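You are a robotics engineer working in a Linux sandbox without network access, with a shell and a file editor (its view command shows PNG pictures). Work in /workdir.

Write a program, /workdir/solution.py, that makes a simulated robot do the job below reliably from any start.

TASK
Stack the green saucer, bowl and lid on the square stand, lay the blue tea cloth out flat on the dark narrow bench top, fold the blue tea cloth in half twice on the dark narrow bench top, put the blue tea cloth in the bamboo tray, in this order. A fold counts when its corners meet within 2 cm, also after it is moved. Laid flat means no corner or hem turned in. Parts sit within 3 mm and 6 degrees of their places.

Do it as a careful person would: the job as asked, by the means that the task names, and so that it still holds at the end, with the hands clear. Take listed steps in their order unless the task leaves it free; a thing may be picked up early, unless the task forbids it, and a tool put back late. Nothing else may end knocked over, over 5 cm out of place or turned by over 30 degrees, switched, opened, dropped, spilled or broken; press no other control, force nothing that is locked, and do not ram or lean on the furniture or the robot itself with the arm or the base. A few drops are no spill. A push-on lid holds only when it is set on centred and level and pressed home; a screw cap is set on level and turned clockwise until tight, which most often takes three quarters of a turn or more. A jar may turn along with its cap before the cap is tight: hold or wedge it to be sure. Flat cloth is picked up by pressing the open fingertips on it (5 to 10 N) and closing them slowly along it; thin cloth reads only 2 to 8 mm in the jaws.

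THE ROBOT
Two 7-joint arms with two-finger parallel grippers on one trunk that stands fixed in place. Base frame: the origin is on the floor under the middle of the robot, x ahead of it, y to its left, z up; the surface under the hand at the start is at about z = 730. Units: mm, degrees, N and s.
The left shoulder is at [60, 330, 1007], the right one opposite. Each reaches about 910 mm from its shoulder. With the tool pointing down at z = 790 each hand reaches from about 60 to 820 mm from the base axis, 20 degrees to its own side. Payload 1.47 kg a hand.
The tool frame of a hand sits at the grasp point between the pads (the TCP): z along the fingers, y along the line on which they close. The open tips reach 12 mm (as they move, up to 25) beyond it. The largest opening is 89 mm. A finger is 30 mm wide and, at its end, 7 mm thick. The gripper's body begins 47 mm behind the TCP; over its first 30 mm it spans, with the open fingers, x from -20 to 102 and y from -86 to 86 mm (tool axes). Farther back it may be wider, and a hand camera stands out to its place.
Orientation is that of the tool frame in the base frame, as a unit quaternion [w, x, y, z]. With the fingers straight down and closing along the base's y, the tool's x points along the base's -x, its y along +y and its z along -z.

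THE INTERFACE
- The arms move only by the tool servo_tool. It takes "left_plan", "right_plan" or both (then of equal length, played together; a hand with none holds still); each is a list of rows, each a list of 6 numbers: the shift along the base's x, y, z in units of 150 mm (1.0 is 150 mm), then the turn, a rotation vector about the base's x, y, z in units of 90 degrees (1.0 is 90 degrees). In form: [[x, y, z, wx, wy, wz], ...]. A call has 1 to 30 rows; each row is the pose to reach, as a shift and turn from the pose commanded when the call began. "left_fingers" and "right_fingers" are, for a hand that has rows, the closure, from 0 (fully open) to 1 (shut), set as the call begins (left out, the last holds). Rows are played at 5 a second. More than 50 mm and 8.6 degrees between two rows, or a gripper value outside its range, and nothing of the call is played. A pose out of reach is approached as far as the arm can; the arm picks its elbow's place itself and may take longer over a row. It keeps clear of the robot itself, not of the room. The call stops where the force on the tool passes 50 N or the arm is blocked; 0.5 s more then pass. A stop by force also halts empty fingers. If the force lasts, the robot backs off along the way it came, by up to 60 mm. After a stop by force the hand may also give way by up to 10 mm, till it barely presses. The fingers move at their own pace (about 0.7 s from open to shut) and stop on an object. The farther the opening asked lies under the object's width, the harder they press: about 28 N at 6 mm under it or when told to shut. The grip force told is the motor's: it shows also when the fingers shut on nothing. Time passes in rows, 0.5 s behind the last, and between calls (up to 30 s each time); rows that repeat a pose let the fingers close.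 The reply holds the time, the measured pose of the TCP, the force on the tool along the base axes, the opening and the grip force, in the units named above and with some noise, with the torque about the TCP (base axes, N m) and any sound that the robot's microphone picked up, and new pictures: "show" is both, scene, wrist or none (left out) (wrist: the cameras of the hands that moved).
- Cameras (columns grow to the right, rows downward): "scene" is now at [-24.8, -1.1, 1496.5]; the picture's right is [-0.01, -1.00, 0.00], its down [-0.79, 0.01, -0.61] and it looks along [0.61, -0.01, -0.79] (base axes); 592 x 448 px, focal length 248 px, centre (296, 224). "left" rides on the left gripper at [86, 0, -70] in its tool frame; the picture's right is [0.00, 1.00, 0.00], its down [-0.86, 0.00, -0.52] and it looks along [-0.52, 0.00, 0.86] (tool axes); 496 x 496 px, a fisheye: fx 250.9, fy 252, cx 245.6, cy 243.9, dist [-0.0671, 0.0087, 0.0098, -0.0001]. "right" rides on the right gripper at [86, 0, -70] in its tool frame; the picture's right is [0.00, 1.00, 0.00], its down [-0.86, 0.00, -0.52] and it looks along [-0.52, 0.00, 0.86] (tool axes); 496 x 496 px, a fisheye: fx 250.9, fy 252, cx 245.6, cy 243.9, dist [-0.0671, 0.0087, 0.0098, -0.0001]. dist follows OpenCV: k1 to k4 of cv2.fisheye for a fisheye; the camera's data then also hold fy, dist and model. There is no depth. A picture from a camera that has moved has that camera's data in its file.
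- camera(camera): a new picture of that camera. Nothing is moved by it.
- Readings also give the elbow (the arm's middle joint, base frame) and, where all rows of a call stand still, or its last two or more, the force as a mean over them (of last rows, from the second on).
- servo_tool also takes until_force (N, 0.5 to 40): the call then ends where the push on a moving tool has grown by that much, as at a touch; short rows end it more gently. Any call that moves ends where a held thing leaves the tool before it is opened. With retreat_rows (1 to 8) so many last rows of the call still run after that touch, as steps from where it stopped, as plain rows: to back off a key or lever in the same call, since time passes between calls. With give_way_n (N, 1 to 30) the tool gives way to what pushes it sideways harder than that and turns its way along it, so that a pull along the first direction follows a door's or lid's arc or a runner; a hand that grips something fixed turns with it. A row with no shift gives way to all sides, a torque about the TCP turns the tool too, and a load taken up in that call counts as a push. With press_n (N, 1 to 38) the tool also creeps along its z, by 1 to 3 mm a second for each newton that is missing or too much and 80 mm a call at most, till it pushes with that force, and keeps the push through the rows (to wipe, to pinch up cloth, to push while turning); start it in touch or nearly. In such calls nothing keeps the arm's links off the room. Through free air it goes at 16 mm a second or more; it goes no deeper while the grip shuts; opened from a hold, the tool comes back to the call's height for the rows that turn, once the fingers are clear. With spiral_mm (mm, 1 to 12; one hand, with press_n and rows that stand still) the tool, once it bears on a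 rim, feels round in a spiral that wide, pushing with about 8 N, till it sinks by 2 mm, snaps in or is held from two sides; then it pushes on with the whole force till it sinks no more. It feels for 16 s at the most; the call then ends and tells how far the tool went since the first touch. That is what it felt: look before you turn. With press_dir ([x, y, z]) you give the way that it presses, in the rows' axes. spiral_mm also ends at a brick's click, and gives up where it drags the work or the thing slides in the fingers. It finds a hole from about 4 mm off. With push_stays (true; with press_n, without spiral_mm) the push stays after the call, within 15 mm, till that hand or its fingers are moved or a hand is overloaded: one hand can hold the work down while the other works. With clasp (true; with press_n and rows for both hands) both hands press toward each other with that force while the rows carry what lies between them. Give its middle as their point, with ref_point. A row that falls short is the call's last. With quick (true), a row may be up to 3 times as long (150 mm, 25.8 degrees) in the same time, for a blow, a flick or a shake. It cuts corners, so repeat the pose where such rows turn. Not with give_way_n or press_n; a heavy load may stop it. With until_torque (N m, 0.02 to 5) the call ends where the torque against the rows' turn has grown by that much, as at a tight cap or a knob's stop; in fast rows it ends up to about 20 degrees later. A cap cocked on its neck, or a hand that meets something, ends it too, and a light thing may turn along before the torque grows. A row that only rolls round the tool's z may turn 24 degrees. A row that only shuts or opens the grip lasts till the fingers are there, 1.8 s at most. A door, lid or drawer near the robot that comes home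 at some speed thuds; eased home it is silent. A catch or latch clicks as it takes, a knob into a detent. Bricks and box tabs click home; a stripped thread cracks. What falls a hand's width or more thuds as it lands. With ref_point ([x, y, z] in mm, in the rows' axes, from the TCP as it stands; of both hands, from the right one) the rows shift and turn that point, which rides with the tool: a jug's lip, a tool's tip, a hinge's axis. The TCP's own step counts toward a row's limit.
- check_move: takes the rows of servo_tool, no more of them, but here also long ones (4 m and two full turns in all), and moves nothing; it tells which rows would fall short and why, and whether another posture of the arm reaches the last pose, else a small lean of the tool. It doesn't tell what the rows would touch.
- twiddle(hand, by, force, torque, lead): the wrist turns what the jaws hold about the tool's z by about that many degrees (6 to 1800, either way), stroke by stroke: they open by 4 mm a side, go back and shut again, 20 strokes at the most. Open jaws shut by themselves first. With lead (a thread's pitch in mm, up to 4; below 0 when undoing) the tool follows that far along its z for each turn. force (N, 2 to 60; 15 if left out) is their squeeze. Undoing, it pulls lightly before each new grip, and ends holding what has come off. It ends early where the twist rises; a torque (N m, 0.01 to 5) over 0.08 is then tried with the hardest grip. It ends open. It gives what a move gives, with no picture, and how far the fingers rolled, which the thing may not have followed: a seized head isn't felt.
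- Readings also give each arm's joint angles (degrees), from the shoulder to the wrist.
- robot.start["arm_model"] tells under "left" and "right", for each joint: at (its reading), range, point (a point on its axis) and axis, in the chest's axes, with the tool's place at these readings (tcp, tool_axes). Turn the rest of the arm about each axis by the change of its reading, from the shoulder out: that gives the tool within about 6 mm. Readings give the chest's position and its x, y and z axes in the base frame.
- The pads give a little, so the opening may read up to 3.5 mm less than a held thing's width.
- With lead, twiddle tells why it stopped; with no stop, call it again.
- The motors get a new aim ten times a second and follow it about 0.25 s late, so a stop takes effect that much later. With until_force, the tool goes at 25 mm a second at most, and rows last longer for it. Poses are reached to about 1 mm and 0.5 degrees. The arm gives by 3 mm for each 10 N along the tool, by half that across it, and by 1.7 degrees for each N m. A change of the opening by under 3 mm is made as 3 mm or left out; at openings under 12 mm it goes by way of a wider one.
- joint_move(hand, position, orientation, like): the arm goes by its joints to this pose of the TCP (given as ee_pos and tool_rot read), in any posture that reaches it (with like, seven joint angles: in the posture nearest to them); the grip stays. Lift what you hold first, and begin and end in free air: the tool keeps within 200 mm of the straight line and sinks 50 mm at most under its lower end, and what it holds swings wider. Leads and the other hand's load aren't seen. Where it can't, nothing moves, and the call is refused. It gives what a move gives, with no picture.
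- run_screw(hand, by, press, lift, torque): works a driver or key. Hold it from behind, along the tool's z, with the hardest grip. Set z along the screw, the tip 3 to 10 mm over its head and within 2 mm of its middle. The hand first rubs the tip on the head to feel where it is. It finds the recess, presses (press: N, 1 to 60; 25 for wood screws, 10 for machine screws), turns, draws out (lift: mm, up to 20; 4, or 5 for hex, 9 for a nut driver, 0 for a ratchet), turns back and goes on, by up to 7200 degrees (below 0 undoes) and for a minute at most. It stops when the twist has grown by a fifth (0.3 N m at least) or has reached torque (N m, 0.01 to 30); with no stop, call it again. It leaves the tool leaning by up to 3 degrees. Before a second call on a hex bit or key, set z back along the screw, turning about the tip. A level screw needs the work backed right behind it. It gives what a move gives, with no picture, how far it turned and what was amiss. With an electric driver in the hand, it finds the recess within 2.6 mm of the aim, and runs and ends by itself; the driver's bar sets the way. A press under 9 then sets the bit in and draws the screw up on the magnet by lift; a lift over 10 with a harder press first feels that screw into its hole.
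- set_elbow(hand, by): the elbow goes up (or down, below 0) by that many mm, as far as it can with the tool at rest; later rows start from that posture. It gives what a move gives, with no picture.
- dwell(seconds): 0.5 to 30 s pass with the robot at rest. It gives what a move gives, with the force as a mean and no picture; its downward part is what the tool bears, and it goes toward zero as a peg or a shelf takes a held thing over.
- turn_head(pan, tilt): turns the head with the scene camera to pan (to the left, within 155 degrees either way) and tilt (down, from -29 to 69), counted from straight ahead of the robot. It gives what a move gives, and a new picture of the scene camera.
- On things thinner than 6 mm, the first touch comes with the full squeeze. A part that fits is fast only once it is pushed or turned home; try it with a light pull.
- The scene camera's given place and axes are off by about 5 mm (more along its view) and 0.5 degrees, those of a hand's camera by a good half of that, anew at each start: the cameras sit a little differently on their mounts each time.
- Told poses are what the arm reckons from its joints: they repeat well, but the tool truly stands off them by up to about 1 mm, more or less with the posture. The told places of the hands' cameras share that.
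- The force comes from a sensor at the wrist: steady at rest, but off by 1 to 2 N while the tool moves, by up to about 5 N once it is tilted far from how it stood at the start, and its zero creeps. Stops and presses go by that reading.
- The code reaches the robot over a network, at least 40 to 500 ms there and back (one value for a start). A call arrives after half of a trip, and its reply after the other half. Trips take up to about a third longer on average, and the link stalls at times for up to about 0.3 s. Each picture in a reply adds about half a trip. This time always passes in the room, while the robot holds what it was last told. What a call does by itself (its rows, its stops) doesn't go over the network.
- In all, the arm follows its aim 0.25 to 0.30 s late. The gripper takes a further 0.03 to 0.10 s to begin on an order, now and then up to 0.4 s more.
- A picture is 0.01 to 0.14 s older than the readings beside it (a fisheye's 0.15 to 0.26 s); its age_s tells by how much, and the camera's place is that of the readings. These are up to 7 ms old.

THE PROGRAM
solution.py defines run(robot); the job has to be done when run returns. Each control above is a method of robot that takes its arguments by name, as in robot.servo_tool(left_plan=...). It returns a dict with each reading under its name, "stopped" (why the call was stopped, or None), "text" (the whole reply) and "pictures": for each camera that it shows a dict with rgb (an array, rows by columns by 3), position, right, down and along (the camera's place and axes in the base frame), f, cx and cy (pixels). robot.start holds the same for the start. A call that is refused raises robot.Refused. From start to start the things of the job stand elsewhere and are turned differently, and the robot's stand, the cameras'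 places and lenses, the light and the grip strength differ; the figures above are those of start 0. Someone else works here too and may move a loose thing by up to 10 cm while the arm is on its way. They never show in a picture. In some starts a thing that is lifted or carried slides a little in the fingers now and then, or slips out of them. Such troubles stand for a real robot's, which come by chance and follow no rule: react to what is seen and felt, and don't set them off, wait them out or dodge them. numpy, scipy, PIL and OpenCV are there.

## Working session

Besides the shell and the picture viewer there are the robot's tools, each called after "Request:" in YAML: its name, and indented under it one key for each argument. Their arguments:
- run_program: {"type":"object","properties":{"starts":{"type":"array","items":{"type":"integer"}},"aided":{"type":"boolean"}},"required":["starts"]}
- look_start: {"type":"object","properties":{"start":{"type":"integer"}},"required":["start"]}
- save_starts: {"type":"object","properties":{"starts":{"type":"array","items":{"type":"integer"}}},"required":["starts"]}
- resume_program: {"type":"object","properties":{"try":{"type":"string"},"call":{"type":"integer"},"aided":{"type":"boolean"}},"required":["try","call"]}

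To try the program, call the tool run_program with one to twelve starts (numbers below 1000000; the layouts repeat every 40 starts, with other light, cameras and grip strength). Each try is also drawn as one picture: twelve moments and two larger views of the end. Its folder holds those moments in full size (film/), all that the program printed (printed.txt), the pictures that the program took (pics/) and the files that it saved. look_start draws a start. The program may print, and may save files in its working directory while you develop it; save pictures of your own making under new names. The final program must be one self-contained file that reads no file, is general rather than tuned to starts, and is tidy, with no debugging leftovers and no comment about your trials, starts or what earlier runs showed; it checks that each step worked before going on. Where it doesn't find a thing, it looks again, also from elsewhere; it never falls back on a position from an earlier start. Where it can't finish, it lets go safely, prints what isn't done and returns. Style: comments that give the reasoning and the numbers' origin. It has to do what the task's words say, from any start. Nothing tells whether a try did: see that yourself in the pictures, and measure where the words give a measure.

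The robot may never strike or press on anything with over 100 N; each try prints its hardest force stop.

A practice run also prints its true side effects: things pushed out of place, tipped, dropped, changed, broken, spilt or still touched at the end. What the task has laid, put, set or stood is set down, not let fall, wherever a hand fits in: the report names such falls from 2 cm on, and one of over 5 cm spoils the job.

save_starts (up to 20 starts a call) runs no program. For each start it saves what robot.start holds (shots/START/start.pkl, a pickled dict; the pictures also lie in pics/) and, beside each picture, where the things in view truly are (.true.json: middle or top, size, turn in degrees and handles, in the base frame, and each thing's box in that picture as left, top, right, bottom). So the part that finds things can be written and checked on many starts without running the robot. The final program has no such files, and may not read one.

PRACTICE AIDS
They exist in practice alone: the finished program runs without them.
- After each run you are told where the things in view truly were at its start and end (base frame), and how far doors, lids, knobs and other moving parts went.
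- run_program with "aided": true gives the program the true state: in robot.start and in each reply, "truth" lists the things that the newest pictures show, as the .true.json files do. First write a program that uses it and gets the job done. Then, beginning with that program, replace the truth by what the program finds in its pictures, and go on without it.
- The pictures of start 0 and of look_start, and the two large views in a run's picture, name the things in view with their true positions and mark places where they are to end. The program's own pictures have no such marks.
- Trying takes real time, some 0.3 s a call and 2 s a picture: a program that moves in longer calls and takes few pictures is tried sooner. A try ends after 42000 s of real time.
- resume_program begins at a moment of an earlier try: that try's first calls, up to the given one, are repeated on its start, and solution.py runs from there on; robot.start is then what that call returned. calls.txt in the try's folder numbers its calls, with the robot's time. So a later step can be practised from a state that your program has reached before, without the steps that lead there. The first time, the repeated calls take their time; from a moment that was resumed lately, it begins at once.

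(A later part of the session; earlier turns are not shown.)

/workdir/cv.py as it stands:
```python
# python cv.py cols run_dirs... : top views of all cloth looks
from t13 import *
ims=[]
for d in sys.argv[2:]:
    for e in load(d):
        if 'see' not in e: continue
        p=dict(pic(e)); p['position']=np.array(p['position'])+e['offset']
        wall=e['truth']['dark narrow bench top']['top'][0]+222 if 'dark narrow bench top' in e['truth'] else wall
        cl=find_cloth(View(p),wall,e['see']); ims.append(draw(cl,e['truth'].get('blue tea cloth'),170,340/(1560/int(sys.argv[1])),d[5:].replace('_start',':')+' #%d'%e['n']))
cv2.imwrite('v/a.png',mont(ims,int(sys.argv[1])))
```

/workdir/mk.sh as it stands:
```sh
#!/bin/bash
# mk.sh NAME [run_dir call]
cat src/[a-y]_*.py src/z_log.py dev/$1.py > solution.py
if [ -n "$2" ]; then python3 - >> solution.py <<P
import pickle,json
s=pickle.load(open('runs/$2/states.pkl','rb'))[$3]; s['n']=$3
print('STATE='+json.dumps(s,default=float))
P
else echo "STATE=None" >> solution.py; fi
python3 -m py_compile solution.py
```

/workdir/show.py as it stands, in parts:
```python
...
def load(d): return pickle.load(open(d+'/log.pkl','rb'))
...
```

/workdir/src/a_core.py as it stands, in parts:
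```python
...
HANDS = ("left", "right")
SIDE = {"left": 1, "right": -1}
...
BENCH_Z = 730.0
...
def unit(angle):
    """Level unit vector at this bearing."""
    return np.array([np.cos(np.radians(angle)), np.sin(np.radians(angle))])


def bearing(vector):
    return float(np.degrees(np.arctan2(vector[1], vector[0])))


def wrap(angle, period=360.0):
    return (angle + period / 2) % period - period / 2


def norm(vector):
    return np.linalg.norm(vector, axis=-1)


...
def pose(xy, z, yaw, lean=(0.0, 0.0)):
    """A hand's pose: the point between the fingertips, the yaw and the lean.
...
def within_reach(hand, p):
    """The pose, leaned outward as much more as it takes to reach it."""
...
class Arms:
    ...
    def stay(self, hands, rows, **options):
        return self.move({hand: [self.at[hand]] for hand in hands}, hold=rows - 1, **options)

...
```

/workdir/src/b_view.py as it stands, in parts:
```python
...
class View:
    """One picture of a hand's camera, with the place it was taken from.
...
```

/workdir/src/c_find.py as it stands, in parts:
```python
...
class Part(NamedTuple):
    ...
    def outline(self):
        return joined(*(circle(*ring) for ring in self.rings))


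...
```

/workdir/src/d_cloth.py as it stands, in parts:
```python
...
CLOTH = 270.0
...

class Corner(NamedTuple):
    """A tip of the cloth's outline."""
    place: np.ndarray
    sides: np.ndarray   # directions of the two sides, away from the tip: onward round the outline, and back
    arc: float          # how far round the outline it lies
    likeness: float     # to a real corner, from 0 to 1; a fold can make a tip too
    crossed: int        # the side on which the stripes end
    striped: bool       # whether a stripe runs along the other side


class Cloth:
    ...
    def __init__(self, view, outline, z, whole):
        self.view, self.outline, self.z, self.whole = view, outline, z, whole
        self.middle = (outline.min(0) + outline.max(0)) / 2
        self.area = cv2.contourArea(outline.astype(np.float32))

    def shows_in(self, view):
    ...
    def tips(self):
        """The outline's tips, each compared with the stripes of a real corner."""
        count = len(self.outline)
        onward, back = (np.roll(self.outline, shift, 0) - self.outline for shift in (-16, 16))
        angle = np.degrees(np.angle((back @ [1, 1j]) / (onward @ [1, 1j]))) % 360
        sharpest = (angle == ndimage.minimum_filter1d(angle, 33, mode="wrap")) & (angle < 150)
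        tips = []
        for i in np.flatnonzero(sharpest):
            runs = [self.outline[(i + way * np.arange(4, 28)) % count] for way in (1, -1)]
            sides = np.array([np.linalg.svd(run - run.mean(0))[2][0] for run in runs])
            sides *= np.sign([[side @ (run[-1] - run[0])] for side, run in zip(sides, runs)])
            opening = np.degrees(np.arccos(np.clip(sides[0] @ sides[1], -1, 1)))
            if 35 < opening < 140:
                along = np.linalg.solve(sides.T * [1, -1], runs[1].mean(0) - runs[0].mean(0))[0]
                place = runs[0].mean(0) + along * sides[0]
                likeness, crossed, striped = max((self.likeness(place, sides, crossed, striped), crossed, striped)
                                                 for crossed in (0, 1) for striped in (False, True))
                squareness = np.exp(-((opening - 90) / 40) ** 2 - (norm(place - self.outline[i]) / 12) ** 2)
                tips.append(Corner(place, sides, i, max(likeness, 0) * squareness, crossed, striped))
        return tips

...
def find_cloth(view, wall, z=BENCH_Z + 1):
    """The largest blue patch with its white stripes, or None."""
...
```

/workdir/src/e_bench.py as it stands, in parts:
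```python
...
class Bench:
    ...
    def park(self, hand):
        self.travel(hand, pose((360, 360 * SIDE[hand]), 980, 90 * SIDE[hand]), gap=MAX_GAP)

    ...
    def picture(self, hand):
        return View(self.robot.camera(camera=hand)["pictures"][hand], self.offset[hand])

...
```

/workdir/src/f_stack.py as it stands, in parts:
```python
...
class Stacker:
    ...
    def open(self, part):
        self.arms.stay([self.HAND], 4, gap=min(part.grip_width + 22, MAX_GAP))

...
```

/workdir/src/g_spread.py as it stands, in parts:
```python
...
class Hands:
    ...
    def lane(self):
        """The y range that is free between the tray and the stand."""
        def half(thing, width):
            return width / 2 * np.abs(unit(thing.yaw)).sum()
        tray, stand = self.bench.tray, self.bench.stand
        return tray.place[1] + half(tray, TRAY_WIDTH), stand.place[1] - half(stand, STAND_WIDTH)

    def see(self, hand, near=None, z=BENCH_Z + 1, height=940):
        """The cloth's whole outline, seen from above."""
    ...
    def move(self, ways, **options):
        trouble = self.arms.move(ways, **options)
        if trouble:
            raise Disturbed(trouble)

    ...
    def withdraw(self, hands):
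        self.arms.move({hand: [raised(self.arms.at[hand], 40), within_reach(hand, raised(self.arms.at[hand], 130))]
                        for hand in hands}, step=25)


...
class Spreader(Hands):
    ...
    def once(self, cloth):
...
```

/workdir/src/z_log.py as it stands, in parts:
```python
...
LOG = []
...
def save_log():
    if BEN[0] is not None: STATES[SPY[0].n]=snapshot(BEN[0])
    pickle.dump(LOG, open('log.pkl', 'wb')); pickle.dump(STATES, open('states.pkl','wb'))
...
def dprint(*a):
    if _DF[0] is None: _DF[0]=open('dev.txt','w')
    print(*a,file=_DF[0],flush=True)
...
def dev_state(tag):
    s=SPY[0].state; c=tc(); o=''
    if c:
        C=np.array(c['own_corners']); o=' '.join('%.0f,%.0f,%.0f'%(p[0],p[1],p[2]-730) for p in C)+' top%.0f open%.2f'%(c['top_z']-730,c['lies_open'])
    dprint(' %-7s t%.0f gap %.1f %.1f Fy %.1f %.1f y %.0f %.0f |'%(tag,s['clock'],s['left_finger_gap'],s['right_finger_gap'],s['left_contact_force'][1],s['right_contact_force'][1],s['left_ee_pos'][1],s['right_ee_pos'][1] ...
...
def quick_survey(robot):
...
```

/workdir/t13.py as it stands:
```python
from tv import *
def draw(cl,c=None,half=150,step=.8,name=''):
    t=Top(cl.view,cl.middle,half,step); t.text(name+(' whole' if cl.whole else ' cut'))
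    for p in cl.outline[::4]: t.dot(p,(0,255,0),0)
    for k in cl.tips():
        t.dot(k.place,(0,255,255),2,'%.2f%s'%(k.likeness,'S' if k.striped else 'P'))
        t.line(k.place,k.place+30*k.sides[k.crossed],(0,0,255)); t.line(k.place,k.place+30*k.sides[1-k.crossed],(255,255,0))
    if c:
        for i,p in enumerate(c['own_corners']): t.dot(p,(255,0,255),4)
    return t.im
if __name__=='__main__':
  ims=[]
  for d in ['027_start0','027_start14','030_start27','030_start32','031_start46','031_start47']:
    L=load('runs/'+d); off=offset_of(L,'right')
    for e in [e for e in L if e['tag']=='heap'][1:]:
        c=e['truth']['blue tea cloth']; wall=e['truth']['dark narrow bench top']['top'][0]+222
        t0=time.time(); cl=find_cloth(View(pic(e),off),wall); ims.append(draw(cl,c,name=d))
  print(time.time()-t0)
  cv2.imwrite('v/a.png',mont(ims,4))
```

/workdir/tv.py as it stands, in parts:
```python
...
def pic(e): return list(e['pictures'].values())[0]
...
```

View /workdir/v/a.png

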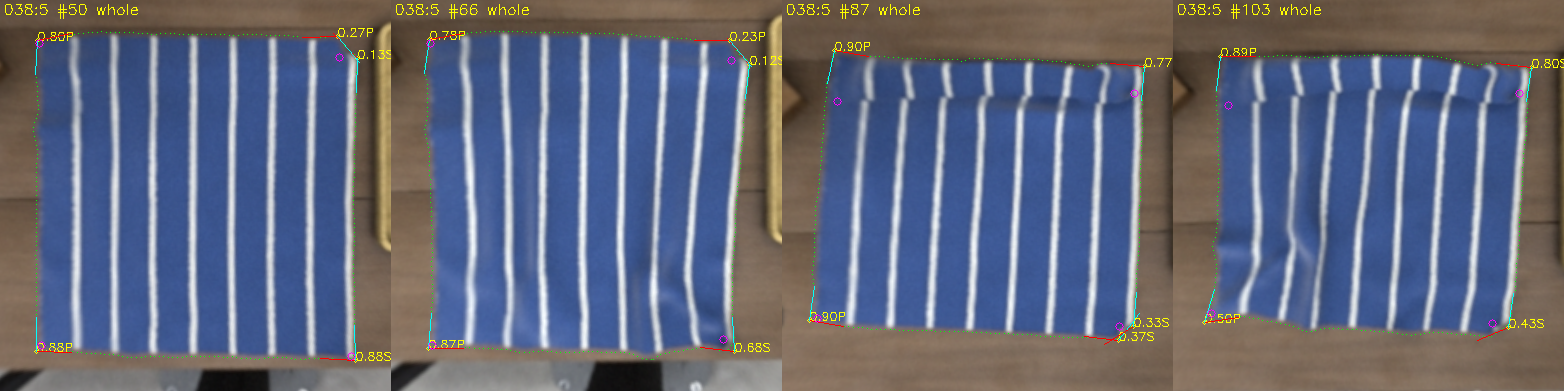

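```bash
cd /workdir && cat > dev/c7.py <<'E'
class Sp(Spreader):
    def lay(self):
        arms, edge = self.arms, self.bench.edge
        def ways(*stops):
            return {hand: [within_reach(hand, pose((edge + s[0], arms.at[hand][1]), BENCH_Z + s[1], arms.at[hand][3],(s[2] if len(s)>2 else 0,0)))
                           for s in stops] for hand in HANDS}
        h = CLOTH - self.INSET; X=self.V['x']
        self.move(ways((-15, h + 50)), step=25, hold=3)
        self.move(ways((-15, h - 60), (40,110),(X+self.V['back']+10, 42)), step=20)
        self.move(ways((X+self.V['back'],28),(X,7)), step=7, hold=1)
        dev_state('drawn')
        arms.stay(HANDS, 4, press_n=4)
        arms.stay(HANDS, 4, press_n=4, gap=self.OPENING + 4)
        dev_state('opened')
        arms.move({hand: [arms.at[hand] + [h+12-X, 2 * SIDE[hand], 0, 0, 0, 0]] for hand in HANDS}, step=10, press_n=4)
        dev_state('ironed')
        self.withdraw(HANDS)
        self.last_seen = np.array([edge + 15 + CLOTH / 2, np.mean([arms.at[hand][1] for hand in HANDS])])
    def pairs(self,cloth):
        P=super().pairs(cloth)
        return sorted(P,key=lambda p:-p[0]-self.V['far']*(p[1][0].place[0]+p[1][1].place[0])/600)
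VARS=[dict(x=90,back=25,far=1),dict(x=90,back=25,far=1),dict(x=90,back=25,far=-1)]
def run(robot):
    t0=_time.time()
    robot,B=quick_survey(robot)
    S=Sp(B); S.last_seen=np.array([B.wall-170,np.mean(S.lane())])
    try:
        for V in VARS:
            S.V=V; cloth=S.see('left'); dprint(V)
            try: S.once(cloth)
            except Disturbed as e:
                dev_state(str(e)); B.arms.stay(HANDS,4,gap=40); S.withdraw(HANDS)
            B.park('right')
        S.see('left')
    except (Failed,Disturbed) as e: print('FAILED',e)
    finally:
        save_log(); print(robot.n,'calls',round(_time.time()-t0))
E
./mk.sh c7
```

```text
(no output)
```

Request:
run_program:
  starts: [1,5]
  aided: true

```text
start 1: the program ran to its end; ended at 223 s after 90 calls; force stops 0; side effects: none; picture: runs/039_start1/film.png
truly, at the start (base frame, mm): square brewing stand middle [482.0, 231.0, 737.0], turned -56.0 degrees; green saucer middle [543.0, 388.0, 739.0], turned 115.0 degrees; brewing bowl middle [338.0, 314.0, 753.0], turned 161.0 degrees; brewing bowl lid middle [320.0, 195.0, 743.0], turned -113.0 degrees; blue tea cloth middle [406.0, 15.0, 746.0], its own corners [[394.0, -30.0, 731.0], [380.0, 67.0, 732.0], [483.0, 100.0, 731.0], [424.0, -120.0, 731.0]], 35% lying open; dark narrow bench top top [424.0, -265.0, 730.0], turned -90.0 degrees; cloth tray top [400.0, -255.0, 735.0], turned -90.0 degrees; bamboo tray middle [400.0, -255.0, 739.0], turned -90.0 degrees
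truly, at the end (base frame, mm): square brewing stand middle [482.0, 231.0, 737.0], turned -56.0 degrees; green saucer middle [543.0, 388.0, 739.0], turned 115.0 degrees; brewing bowl middle [338.0, 314.0, 753.0], turned 161.0 degrees; brewing bowl lid middle [320.0, 195.0, 743.0], turned -113.0 degrees; blue tea cloth middle [393.0, 2.0, 734.0], its own corners [[418.0, -132.0, 732.0], [474.0, 116.0, 732.0], [284.0, 152.0, 731.0], [260.0, -125.0, 731.0]], 76% lying open; dark narrow bench top top [424.0, -265.0, 730.0], turned -90.0 degrees; cloth tray top [400.0, -255.0, 735.0], turned -90.0 degrees; upper lantern storey middle [310.0, -455.0, 750.0], turned -90.0 degrees; bamboo tray middle [400.0, -255.0, 739.0], turned -90.0 degrees; large lantern roof middle [435.0, -500.0, 753.0], turned -90.0 degrees; finished pagoda lantern middle [578.0, -530.0, 869.0], turned -90.0 degrees; lantern floor middle [310.0, -555.0, 745.0], turned -90.0 degrees; frog finial middle [300.0, -670.0, 746.0], turned -90.0 degrees; lantern plinth middle [440.0, -680.0, 748.0], turned -90.0 degrees
90 calls 430

start 5: the program ran to its end; ended at 224 s after 88 calls; force stops 0; side effects: none; picture: runs/039_start5/film.png
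truly, at the start (base frame, mm): square brewing stand middle [564.0, 241.0, 737.0], turned 133.0 degrees; green saucer middle [523.0, 412.0, 739.0], turned -14.0 degrees; brewing bowl middle [396.0, 398.0, 753.0], turned -38.0 degrees; brewing bowl lid middle [372.0, 276.0, 743.0], turned -160.0 degrees; blue tea cloth middle [547.0, -3.0, 748.0], its own corners [[526.0, -46.0, 733.0], [513.0, 74.0, 731.0], [614.0, 91.0, 731.0], [568.0, -135.0, 731.0]], 35% lying open; dark narrow bench top top [524.0, -265.0, 730.0], turned -90.0 degrees; cloth tray top [500.0, -255.0, 735.0], turned -90.0 degrees; bamboo tray middle [500.0, -255.0, 739.0], turned -90.0 degrees
truly, at the end (base frame, mm): square brewing stand middle [564.0, 241.0, 737.0], turned 133.0 degrees; green saucer middle [523.0, 412.0, 739.0], turned -14.0 degrees; brewing bowl middle [396.0, 398.0, 753.0], turned -38.0 degrees; brewing bowl lid middle [372.0, 276.0, 743.0], turned -160.0 degrees; blue tea cloth middle [497.0, -9.0, 733.0], its own corners [[583.0, -137.0, 732.0], [567.0, 129.0, 734.0], [360.0, 120.0, 731.0], [385.0, -152.0, 731.0]], 78% lying open; dark narrow bench top top [524.0, -265.0, 730.0], turned -90.0 degrees; cloth tray top [500.0, -255.0, 735.0], turned -90.0 degrees; upper lantern storey middle [410.0, -455.0, 750.0], turned -90.0 degrees; bamboo tray middle [500.0, -255.0, 739.0], turned -90.0 degrees; lantern floor middle [410.0, -555.0, 745.0], turned -90.0 degrees; large lantern roof middle [535.0, -500.0, 753.0], turned -90.0 degrees; finished pagoda lantern middle [677.0, -530.0, 869.0], turned -90.0 degrees; frog finial middle [400.0, -670.0, 746.0], turned -90.0 degrees
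88 calls 453
```

```bash
cd /workdir && cat runs/039_*/dev.txt | grep -v "taut\|^{" | cut -c1-150; python cv.py 4 runs/039_*
```

```text
edge 200 offset {'left': array([ 2.9, -1.9, -0.6]), 'right': array([ 1.1,  4.4, -2.2])} calls 24
 see     t53 gap 88.9 88.9 Fy -0.1 -0.1 y 26 -360 | 394,-30,1 380,67,2 483,100,1 424,-120,1 top58 open0.35
pairs 2.65/-8 1.95/-5 1.93/-43 [466.  74. 133.] [ 421.  -86. -314.]
 drawn   t100 gap 2.1 2.3 Fy -0.2 0.0 y 111 -122 | 187,-123,-114 203,121,-86 298,122,7 303,-140,1 top23 open0.44
 opened  t104 gap 40.0 37.2 Fy -0.1 0.4 y 111 -121 | 186,-120,-119 204,125,-86 300,125,4 310,-138,2 top20 open0.44
 ironed  t108 gap 40.3 37.2 Fy 0.0 0.3 y 112 -124 | 236,-139,1 249,129,1 465,129,1 466,-141,2 top21 open0.81
 see     t120 gap 40.0 88.9 Fy 0.0 0.1 y 27 -360 | 236,-139,1 249,129,1 460,129,1 469,-139,2 top22 open0.80
pairs 2.16/0 2.33/0 2.59/0 [435. 109.  95.] [ 440. -119. -270.]
 drawn   t156 gap 2.1 8.8 Fy -0.1 -0.1 y 111 -122 | 198,-146,-103 199,121,-97 300,128,1 305,-141,1 top27 open0.44
 opened  t160 gap 40.3 40.0 Fy 1.4 -0.9 y 110 -122 | 195,-143,-111 203,119,-104 323,124,0 321,-139,1 top20 open0.45
 ironed  t164 gap 40.3 40.0 Fy 0.0 0.2 y 113 -124 | 248,-149,1 251,123,1 484,127,0 484,-141,1 top22 open0.83
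 see     t176 gap 40.0 88.9 Fy 0.2 0.0 y 26 -360 | 248,-149,1 251,123,1 466,130,1 483,-140,1 top20 open0.81
pairs 2.60/0 2.49/0 1.91/0 [278. 107.  87.] [ 276. -131.  -93.]
 drawn   t206 gap 2.1 2.1 Fy 0.3 0.3 y 111 -122 | 279,-136,2 300,120,2 191,137,-93 193,-139,-90 top26 open0.45
 opened  t210 gap 40.0 40.3 Fy 0.0 -1.1 y 111 -122 | 261,-136,1 317,113,2 184,151,-70 193,-125,-95 top20 open0.47
 ironed  t214 gap 40.3 40.3 Fy -0.1 0.3 y 112 -124 | 422,-138,1 477,114,1 284,152,1 259,-125,1 top21 open0.76
 see     t222 gap 40.0 88.9 Fy -0.2 -0.1 y 27 -360 | 418,-132,2 474,116,2 284,152,1 260,-125,1 top27 open0.76
edge 305 offset {'left': array([ 0.4, -2.1, -2.6]), 'right': array([ 0.2,  4.3, -4.9])} calls 24
 see     t52 gap 89.0 89.0 Fy 0.5 -0.1 y 30 -360 | 526,-46,3 513,74,1 614,91,1 568,-135,1 top60 open0.35
pairs 2.71/-7 2.01/-2 1.91/-7 [598.  65. 288.] [ 567. -102. -158.]
 drawn   t99 gap 2.6 1.9 Fy 0.1 0.1 y 115 -118 | 286,-136,-111 291,125,-97 407,133,1 404,-136,1 top20 open0.44
 opened  t102 gap 40.3 40.0 Fy 0.0 -1.0 y 115 -118 | 289,-144,-123 294,119,-120 411,135,2 425,-136,0 top18 open0.46
 ironed  t107 gap 40.6 40.3 Fy 0.4 -0.3 y 118 -120 | 328,-148,1 333,124,1 571,136,1 587,-138,0 top18 open0.91
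 see     t120 gap 40.3 88.3 Fy 0.1 0.0 y 31 -360 | 328,-148,1 333,124,1 575,136,1 587,-138,1 top19 open0.92
pairs 2.49/0 2.67/0 2.48/0 [548. 119.  93.] [ 558. -120.  -90.]
 drawn   t157 gap 1.9 2.6 Fy 0.3 0.0 y 116 -119 | 297,-154,-111 294,117,-108 407,131,1 408,-134,1 top25 open0.44
 opened  t161 gap 40.3 40.6 Fy -0.4 -1.1 y 115 -118 | 297,-146,-139 294,126,-124 412,132,1 428,-132,1 top15 open0.46
 ironed  t165 gap 40.3 40.3 Fy 0.3 0.1 y 117 -120 | 318,-148,1 329,126,1 569,133,1 590,-135,1 top15 open0.94
 see     t173 gap 40.0 89.0 Fy 0.4 0.2 y 31 -360 | 318,-148,1 329,126,1 570,134,1 590,-137,1 top16 open0.95
pairs 2.78/0 2.71/0 2.58/0 [353. 113.  90.] [ 347. -133.  -90.]
 drawn   t208 gap 2.6 1.9 Fy 0.1 0.4 y 115 -118 | 403,-137,1 404,129,1 293,139,-93 289,-133,-89 top29 open0.46
 opened  t212 gap 40.3 40.3 Fy 0.4 -0.7 y 115 -118 | 427,-134,1 405,128,2 291,119,-95 287,-150,-66 top29 open0.51
 ironed  t216 gap 40.3 40.3 Fy 0.2 -0.1 y 117 -120 | 584,-136,1 568,129,2 360,120,1 385,-152,1 top28 open0.79
 see     t224 gap 40.3 89.0 Fy 0.2 0.1 y 31 -360 | 583,-137,2 567,129,4 360,120,1 385,-152,1 top28 open0.78
```

View /workdir/v/a.png

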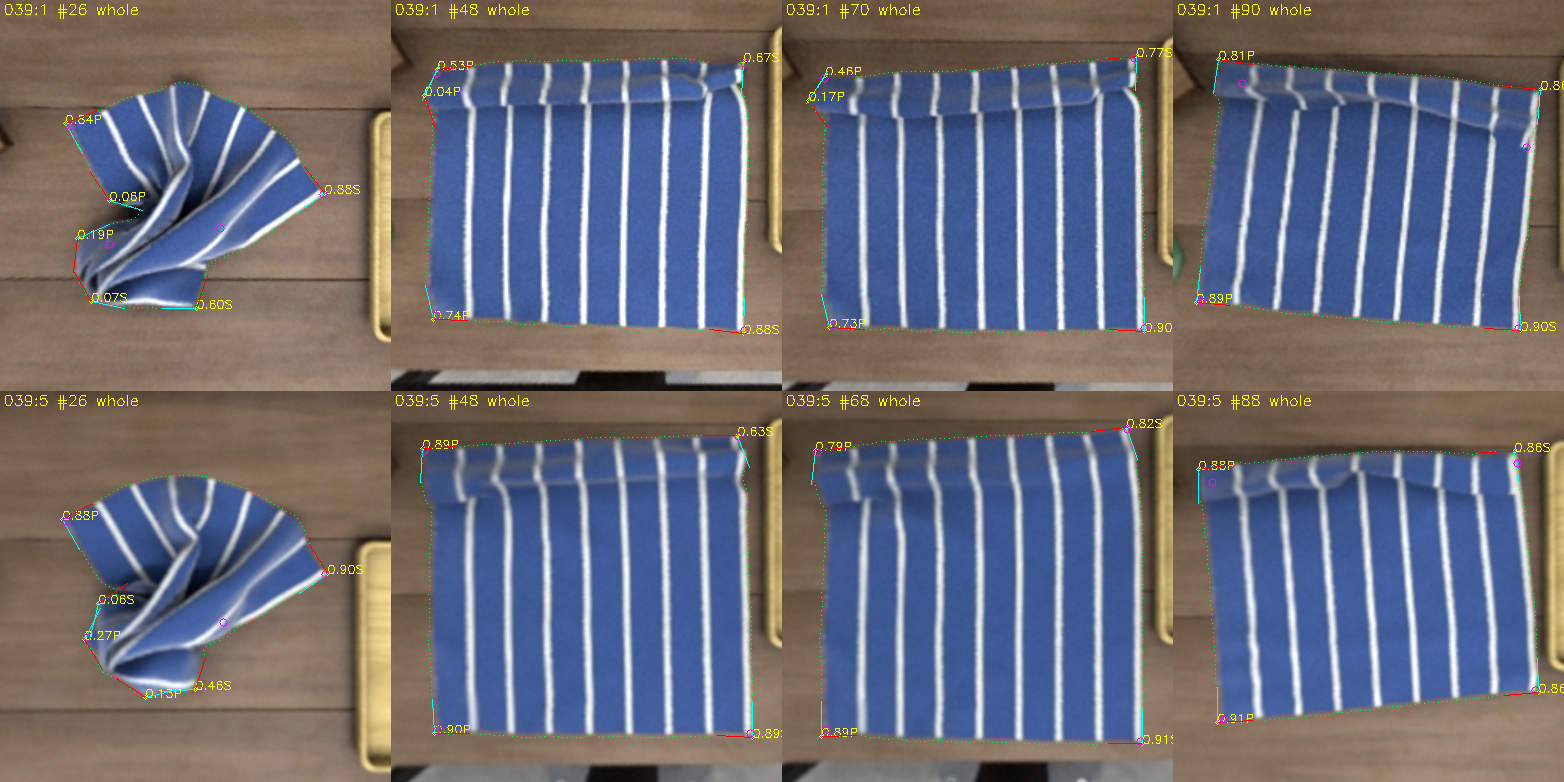

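```bash
cd /workdir && cat > dev/c7.py <<'E'
class Sp(Spreader):
    INSET=44.
    def lay(self):
        arms, edge = self.arms, self.bench.edge
        def ways(*stops):
            return {hand: [within_reach(hand, pose((edge + s[0], arms.at[hand][1]), BENCH_Z + s[1], arms.at[hand][3],(s[2] if len(s)>2 else 0,0)))
                           for s in stops] for hand in HANDS}
        h = CLOTH - self.INSET; X=h-30
        self.move(ways((-15, h + 50)), step=25, hold=3)
        self.move(ways((-15, h - 45), (90,110),(X+self.V['back'], 46)), step=20)
        self.move(ways((X+self.V['back'],36),(X,self.V['z'])), step=7, hold=1)
        dev_state('drawn')
        arms.stay(HANDS, 4, gap=30)
        self.move(ways((X,50)),step=15)
        dev_state('opened')
        self.bench.picture('left'); LOG[-1]['see']=731.; LOG[-1]['offset']=np.zeros(3)
        self.move(ways((X+self.V['dx'],50),(X+self.V['dx'],8)),step=15,gap=0,hold=1)
        arms.stay(HANDS, 4, press_n=3)
        arms.move({hand: [arms.at[hand] + [70, 2 * SIDE[hand], 0, 0, 0, 0]] for hand in HANDS}, step=8, press_n=3)
        dev_state('ironed')
        self.withdraw(HANDS)
        self.last_seen = np.array([edge + 15 + CLOTH / 2, np.mean([arms.at[hand][1] for hand in HANDS])])
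    def pairs(self,cloth):
        P=super().pairs(cloth)
        return sorted(P,key=lambda p:-p[0]-self.V['far']*(p[1][0].place[0]+p[1][1].place[0])/600)
VARS=[dict(back=25,z=14,dx=20,far=1),dict(back=18,z=18,dx=20,far=1)]
def run(robot):
    t0=_time.time()
    robot,B=quick_survey(robot)
    S=Sp(B); S.last_seen=np.array([B.wall-170,np.mean(S.lane())])
    try:
        for V in VARS:
            S.V=V; cloth=S.see('left'); dprint(V)
            try: S.once(cloth)
            except Disturbed as e:
                dev_state(str(e)); B.arms.stay(HANDS,4,gap=40); S.withdraw(HANDS)
            B.park('right')
        S.see('left')
    except (Failed,Disturbed) as e: print('FAILED',e)
    finally:
        save_log(); print(robot.n,'calls',round(_time.time()-t0))
E
./mk.sh c7
```

```text
(no output)
```

Request:
run_program:
  starts: [1,5]
  aided: true

```text
start 1: the program ran to its end; ended at 185 s after 76 calls; force stops 0; side effects: none; picture: runs/040_start1/film.png
truly, at the start (base frame, mm): square brewing stand middle [482.0, 231.0, 737.0], turned -56.0 degrees; green saucer middle [543.0, 388.0, 739.0], turned 115.0 degrees; brewing bowl middle [338.0, 314.0, 753.0], turned 161.0 degrees; brewing bowl lid middle [320.0, 195.0, 743.0], turned -113.0 degrees; blue tea cloth middle [406.0, 15.0, 746.0], its own corners [[394.0, -30.0, 731.0], [380.0, 67.0, 732.0], [483.0, 100.0, 731.0], [424.0, -120.0, 731.0]], 35% lying open; dark narrow bench top top [424.0, -265.0, 730.0], turned -90.0 degrees; cloth tray top [400.0, -255.0, 735.0], turned -90.0 degrees; bamboo tray middle [400.0, -255.0, 739.0], turned -90.0 degrees
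truly, at the end (base frame, mm): square brewing stand middle [482.0, 231.0, 737.0], turned -56.0 degrees; green saucer middle [543.0, 388.0, 739.0], turned 115.0 degrees; brewing bowl middle [338.0, 314.0, 753.0], turned 161.0 degrees; brewing bowl lid middle [320.0, 195.0, 743.0], turned -113.0 degrees; blue tea cloth middle [389.0, 14.0, 732.0], its own corners [[240.0, -92.0, 731.0], [308.0, 165.0, 731.0], [501.0, 129.0, 731.0], [433.0, -136.0, 733.0]], 71% lying open; dark narrow bench top top [424.0, -265.0, 730.0], turned -90.0 degrees; cloth tray top [400.0, -255.0, 735.0], turned -90.0 degrees; upper lantern storey middle [310.0, -455.0, 750.0], turned -90.0 degrees; bamboo tray middle [400.0, -255.0, 739.0], turned -90.0 degrees; large lantern roof middle [435.0, -500.0, 753.0], turned -90.0 degrees; finished pagoda lantern middle [578.0, -530.0, 869.0], turned -90.0 degrees; lantern floor middle [310.0, -555.0, 745.0], turned -90.0 degrees; frog finial middle [300.0, -670.0, 746.0], turned -90.0 degrees; lantern plinth middle [440.0, -680.0, 748.0], turned -90.0 degrees
76 calls 416

start 5: the program ran to its end; ended at 185 s after 76 calls; force stops 0; side effects: none; picture: runs/040_start5/film.png
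truly, at the start (base frame, mm): square brewing stand middle [564.0, 241.0, 737.0], turned 133.0 degrees; green saucer middle [523.0, 412.0, 739.0], turned -14.0 degrees; brewing bowl middle [396.0, 398.0, 753.0], turned -38.0 degrees; brewing bowl lid middle [372.0, 276.0, 743.0], turned -160.0 degrees; blue tea cloth middle [547.0, -3.0, 748.0], its own corners [[526.0, -46.0, 733.0], [513.0, 74.0, 731.0], [614.0, 91.0, 731.0], [568.0, -135.0, 731.0]], 35% lying open; dark narrow bench top top [524.0, -265.0, 730.0], turned -90.0 degrees; cloth tray top [500.0, -255.0, 735.0], turned -90.0 degrees; bamboo tray middle [500.0, -255.0, 739.0], turned -90.0 degrees
truly, at the end (base frame, mm): square brewing stand middle [564.0, 241.0, 737.0], turned 133.0 degrees; green saucer middle [523.0, 412.0, 739.0], turned -14.0 degrees; brewing bowl middle [396.0, 398.0, 753.0], turned -38.0 degrees; brewing bowl lid middle [372.0, 276.0, 743.0], turned -160.0 degrees; blue tea cloth middle [446.0, -8.0, 732.0], its own corners [[313.0, -151.0, 732.0], [313.0, 123.0, 731.0], [556.0, 138.0, 731.0], [590.0, -139.0, 731.0]], 96% lying open; dark narrow bench top top [524.0, -265.0, 730.0], turned -90.0 degrees; cloth tray top [500.0, -255.0, 735.0], turned -90.0 degrees; upper lantern storey middle [410.0, -455.0, 750.0], turned -90.0 degrees; bamboo tray middle [500.0, -255.0, 739.0], turned -90.0 degrees; lantern floor middle [410.0, -555.0, 745.0], turned -90.0 degrees; large lantern roof middle [535.0, -500.0, 753.0], turned -90.0 degrees; finished pagoda lantern middle [677.0, -530.0, 869.0], turned -90.0 degrees; frog finial middle [400.0, -670.0, 746.0], turned -90.0 degrees
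76 calls 406
```

```bash
cd /workdir && cat runs/040_*/dev.txt | grep -v "taut\|^{" | cut -c1-150; python cv.py 5 runs/040_*
```

```text
edge 200 offset {'left': array([ 2.7, -2.1, -0.7]), 'right': array([ 1.3,  4.2, -2.2])} calls 24
 see     t53 gap 88.9 88.9 Fy -0.1 -0.4 y 26 -360 | 394,-30,1 380,67,2 483,100,1 424,-120,1 top58 open0.35
pairs 2.65/-11 1.95/-9 1.93/-44 [453.  67. 303.] [ 413.  -75. -314.]
 drawn   t102 gap 2.1 2.1 Fy -0.1 0.0 y 111 -123 | 213,-146,1 221,121,1 418,128,1 421,-140,1 top30 open0.73
 opened  t105 gap 29.9 29.9 Fy -0.2 0.0 y 111 -123 | 213,-146,1 221,121,1 416,128,1 421,-140,1 top17 open0.72
 ironed  t112 gap 0.0 0.0 Fy -0.5 0.3 y 112 -125 | 213,-146,1 221,121,1 416,128,1 421,-140,1 top17 open0.72
 see     t129 gap 0.0 88.9 Fy 0.0 0.3 y 26 -359 | 213,-146,1 221,121,1 416,128,1 421,-140,1 top17 open0.72
pairs 2.76/0 2.36/0 2.07/0 [375. 113.  90.] [ 376. -129.  -84.]
 drawn   t166 gap 3.1 2.1 Fy 0.0 0.0 y 111 -122 | 225,-106,1 302,152,1 417,127,1 421,-139,7 top31 open0.60
 opened  t169 gap 29.9 29.9 Fy -0.2 -0.2 y 111 -122 | 225,-106,1 302,152,1 430,130,1 421,-142,2 top19 open0.61
 ironed  t176 gap 0.0 0.0 Fy 0.2 0.0 y 113 -124 | 240,-92,1 308,165,1 501,131,1 433,-137,3 top15 open0.72
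 see     t184 gap 0.0 88.4 Fy -0.2 -0.1 y 26 -360 | 240,-92,1 308,165,1 501,129,1 433,-136,3 top15 open0.71
edge 305 offset {'left': array([ 0.4, -2. , -2.9]), 'right': array([ 0.4,  4.2, -4.9])} calls 24
 see     t54 gap 89.0 89.0 Fy 0.1 -0.1 y 31 -360 | 526,-46,3 513,74,1 614,91,1 568,-135,1 top60 open0.35
pairs 2.71/-7 2.01/-11 1.88/-22 [586.  58. 288.] [ 559.  -90. -318.]
 drawn   t102 gap 1.9 1.9 Fy 0.3 0.3 y 115 -118 | 318,-151,2 322,120,1 522,133,1 528,-140,1 top25 open0.73
 opened  t106 gap 30.1 30.1 Fy 0.4 0.2 y 115 -119 | 318,-151,2 322,120,1 526,131,1 528,-140,1 top23 open0.73
 ironed  t112 gap 0.0 0.0 Fy 0.3 -0.1 y 117 -120 | 319,-149,2 323,121,1 597,132,0 593,-143,0 top8 open0.98
 see     t130 gap 0.0 89.0 Fy 0.5 0.1 y 30 -360 | 319,-149,2 323,121,1 595,132,1 591,-143,1 top8 open0.98
pairs 2.74/0 2.75/0 2.68/0 [554. 118.  90.] [ 549. -129.  -87.]
 drawn   t166 gap 1.9 1.9 Fy 0.0 0.0 y 115 -118 | 310,-147,2 312,125,1 522,127,1 522,-134,1 top31 open0.77
 opened  t170 gap 30.1 30.1 Fy 0.4 0.0 y 115 -118 | 310,-147,2 312,125,1 514,137,2 526,-137,1 top21 open0.76
 ironed  t176 gap 0.0 0.0 Fy 0.5 0.0 y 118 -120 | 313,-151,1 313,123,1 556,138,1 592,-138,0 top21 open0.96
 see     t185 gap 0.0 89.0 Fy 0.8 0.0 y 31 -360 | 313,-151,2 313,123,1 556,138,1 590,-139,1 top21 open0.96
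```

View /workdir/v/a.png

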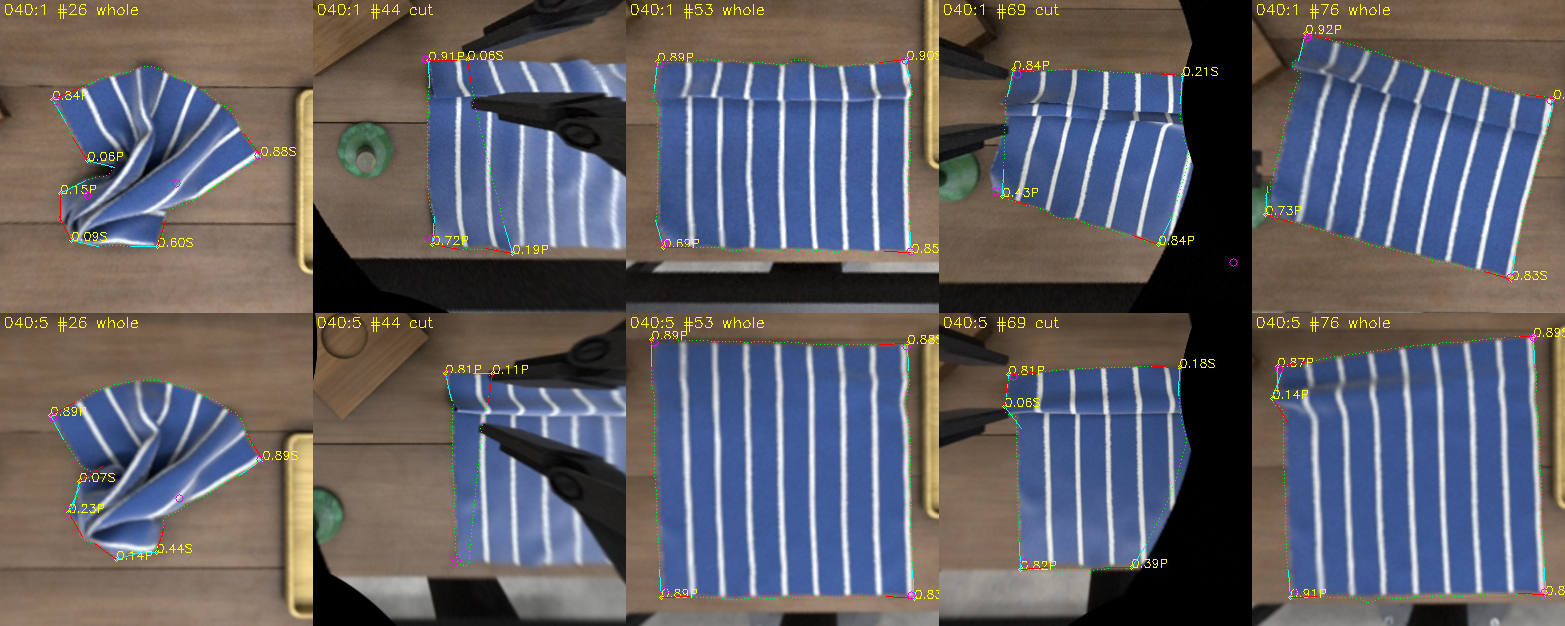

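```bash
cd /workdir && rm src/g_spread.py && python - <<'E'
s=open('src/d_cloth.py').read()
s=s.replace('''        self.area = cv2.contourArea(outline.astype(np.float32))
''','''        self.corners, self.dent = self.four_sides()
        near_right, far_right, far_left, near_left = self.corners
        self.depths = norm(np.array([far_left - near_left, far_right - near_right]))
        self.widths = norm(np.array([near_left - near_right, far_left - far_right]))
        self.yaw = bearing(far_left + far_right - near_left - near_right)

    def four_sides(self):
        """The four-sided figure that fits the outline, anticlockwise from its near right corner; and the
        farthest that it is from the outline, which a corner or a piece of hem turned in makes large."""
        centre, _, yaw = cv2.minAreaRect(self.outline.astype(np.float32))
        axes = unit(wrap(yaw, 90) + np.array([0, 90])).T
        own = (self.outline - centre) @ axes.T
        own /= np.abs(own).max(0)
        lines = []
        for axis, way in ((0, -1), (1, -1), (0, 1), (1, 1)):
            run = self.outline[(way * own[:, axis] > np.abs(own[:, 1 - axis])) & (np.abs(own[:, 1 - axis]) < 0.8)]
            if len(run) < 20:
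                return centre + 50 * unit(np.arange(225, 585, 90)).T, np.inf
            lines.append(line_through(run))
        corners = np.array([crossing(lines[i], lines[(i + 1) % 4]) for i in range(4)])
        border = np.linspace(corners, np.roll(corners, 1, 0), 30).reshape(-1, 1, 2)
        return corners, norm(border - self.outline).min(1).max()

    def measures(self, depth, width, within, dent):
        """Whether it is a rectangle of this size along x and y."""
        diagonals = norm(self.corners[:2] - self.corners[2:])
        return (self.whole and self.dent < dent and abs(diagonals[0] - diagonals[1]) < 2.5 * within
                and np.abs([self.depths - depth, self.widths - width]).max() < within)
''')
s=s.replace('''            runs = [self.outline[(i + way * np.arange(4, 28)) % count] for way in (1, -1)]
            sides = np.array([np.linalg.svd(run - run.mean(0))[2][0] for run in runs])
            sides *= np.sign([[side @ (run[-1] - run[0])] for side, run in zip(sides, runs)])
''','''            lines = [line_through(self.outline[(i + way * np.arange(4, 28)) % count]) for way in (1, -1)]
            sides = np.array([side * np.sign(side @ (point - self.outline[i])) for point, side in lines])
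''')
s=s.replace('''                along = np.linalg.solve(sides.T * [1, -1], runs[1].mean(0) - runs[0].mean(0))[0]
                place = runs[0].mean(0) + along * sides[0]
''','''                place = crossing(*lines)
''')
s=s.replace('''class Corner(NamedTuple):''','''def line_through(points):
    """A line as a point and a direction."""
    return points.mean(0), np.linalg.svd(points - points.mean(0), full_matrices=False)[2][0]


def crossing(a, b):
    return a[0] + a[1] * np.linalg.lstsq(np.column_stack([a[1], -b[1]]), b[0] - a[0], rcond=None)[0][0]


class Corner(NamedTuple):''')
open('src/d_cloth.py','w').write(s)
E
cat > t14.py <<'E'
from t13 import *
for d in sys.argv[1:]:
    for e in load(d):
        if 'see' not in e: continue
        p=dict(pic(e)); p['position']=np.array(p['position'])+e['offset']
        wall=e['truth']['dark narrow bench top']['top'][0]+222 if 'dark narrow bench top' in e['truth'] else wall
        cl=find_cloth(View(p),wall,e['see']); c=e['truth']['blue tea cloth']
        if not cl.whole or c['lies_open']<.85: continue
        C=np.array(c['own_corners'])[:,:2]; err=[(k-C[np.argmin(norm(C-k))]) for k in cl.corners]
        print(d[5:],e['n'],'open',c['lies_open'],'dent %.1f'%cl.dent,cl.depths,cl.widths,'mean err',np.mean(err,0),'diag %.0f'%np.diff(norm(cl.corners[:2]-cl.corners[2:]))[0])
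E
python t14.py runs/033* runs/034* runs/038* runs/039* runs/040*
```

```text
033_start1 48 open 0.94 dent 8.9 [270.7 269. ] [278.  271.9] mean err [-3.8  2.9] diag -11
033_start5 48 open 0.99 dent 12.0 [280.1 281.2] [275.9 278.6] mean err [ 4.4 -1.7] diag -6
034_start5 106 open 0.9 dent 4.9 [255.1 251.1] [283.1 277.8] mean err [12.1  2.8] diag 4
038_start5 50 open 0.99 dent 12.2 [280.1 281.3] [275.9 278.7] mean err [ 4.4 -2.1] diag -6
038_start5 66 open 0.93 dent 13.6 [278.5 275.3] [255.5 282.8] mean err [ 3.5 -4. ] diag -4
039_start5 48 open 0.92 dent 7.7 [251.5 266.3] [280.  278.1] mean err [-0.6 -1.1] diag -4
039_start5 68 open 0.95 dent 10.7 [254.1 277.1] [281. 278.] mean err [-0.7 -3.3] diag 1
040_start5 53 open 0.98 dent 4.7 [282.4 273.7] [276.  278.9] mean err [-1.3  1.4] diag -17
040_start5 76 open 0.96 dent 6.5 [256.3 285.8] [278.5 282.1] mean err [0.4 1.1] diag 7
```

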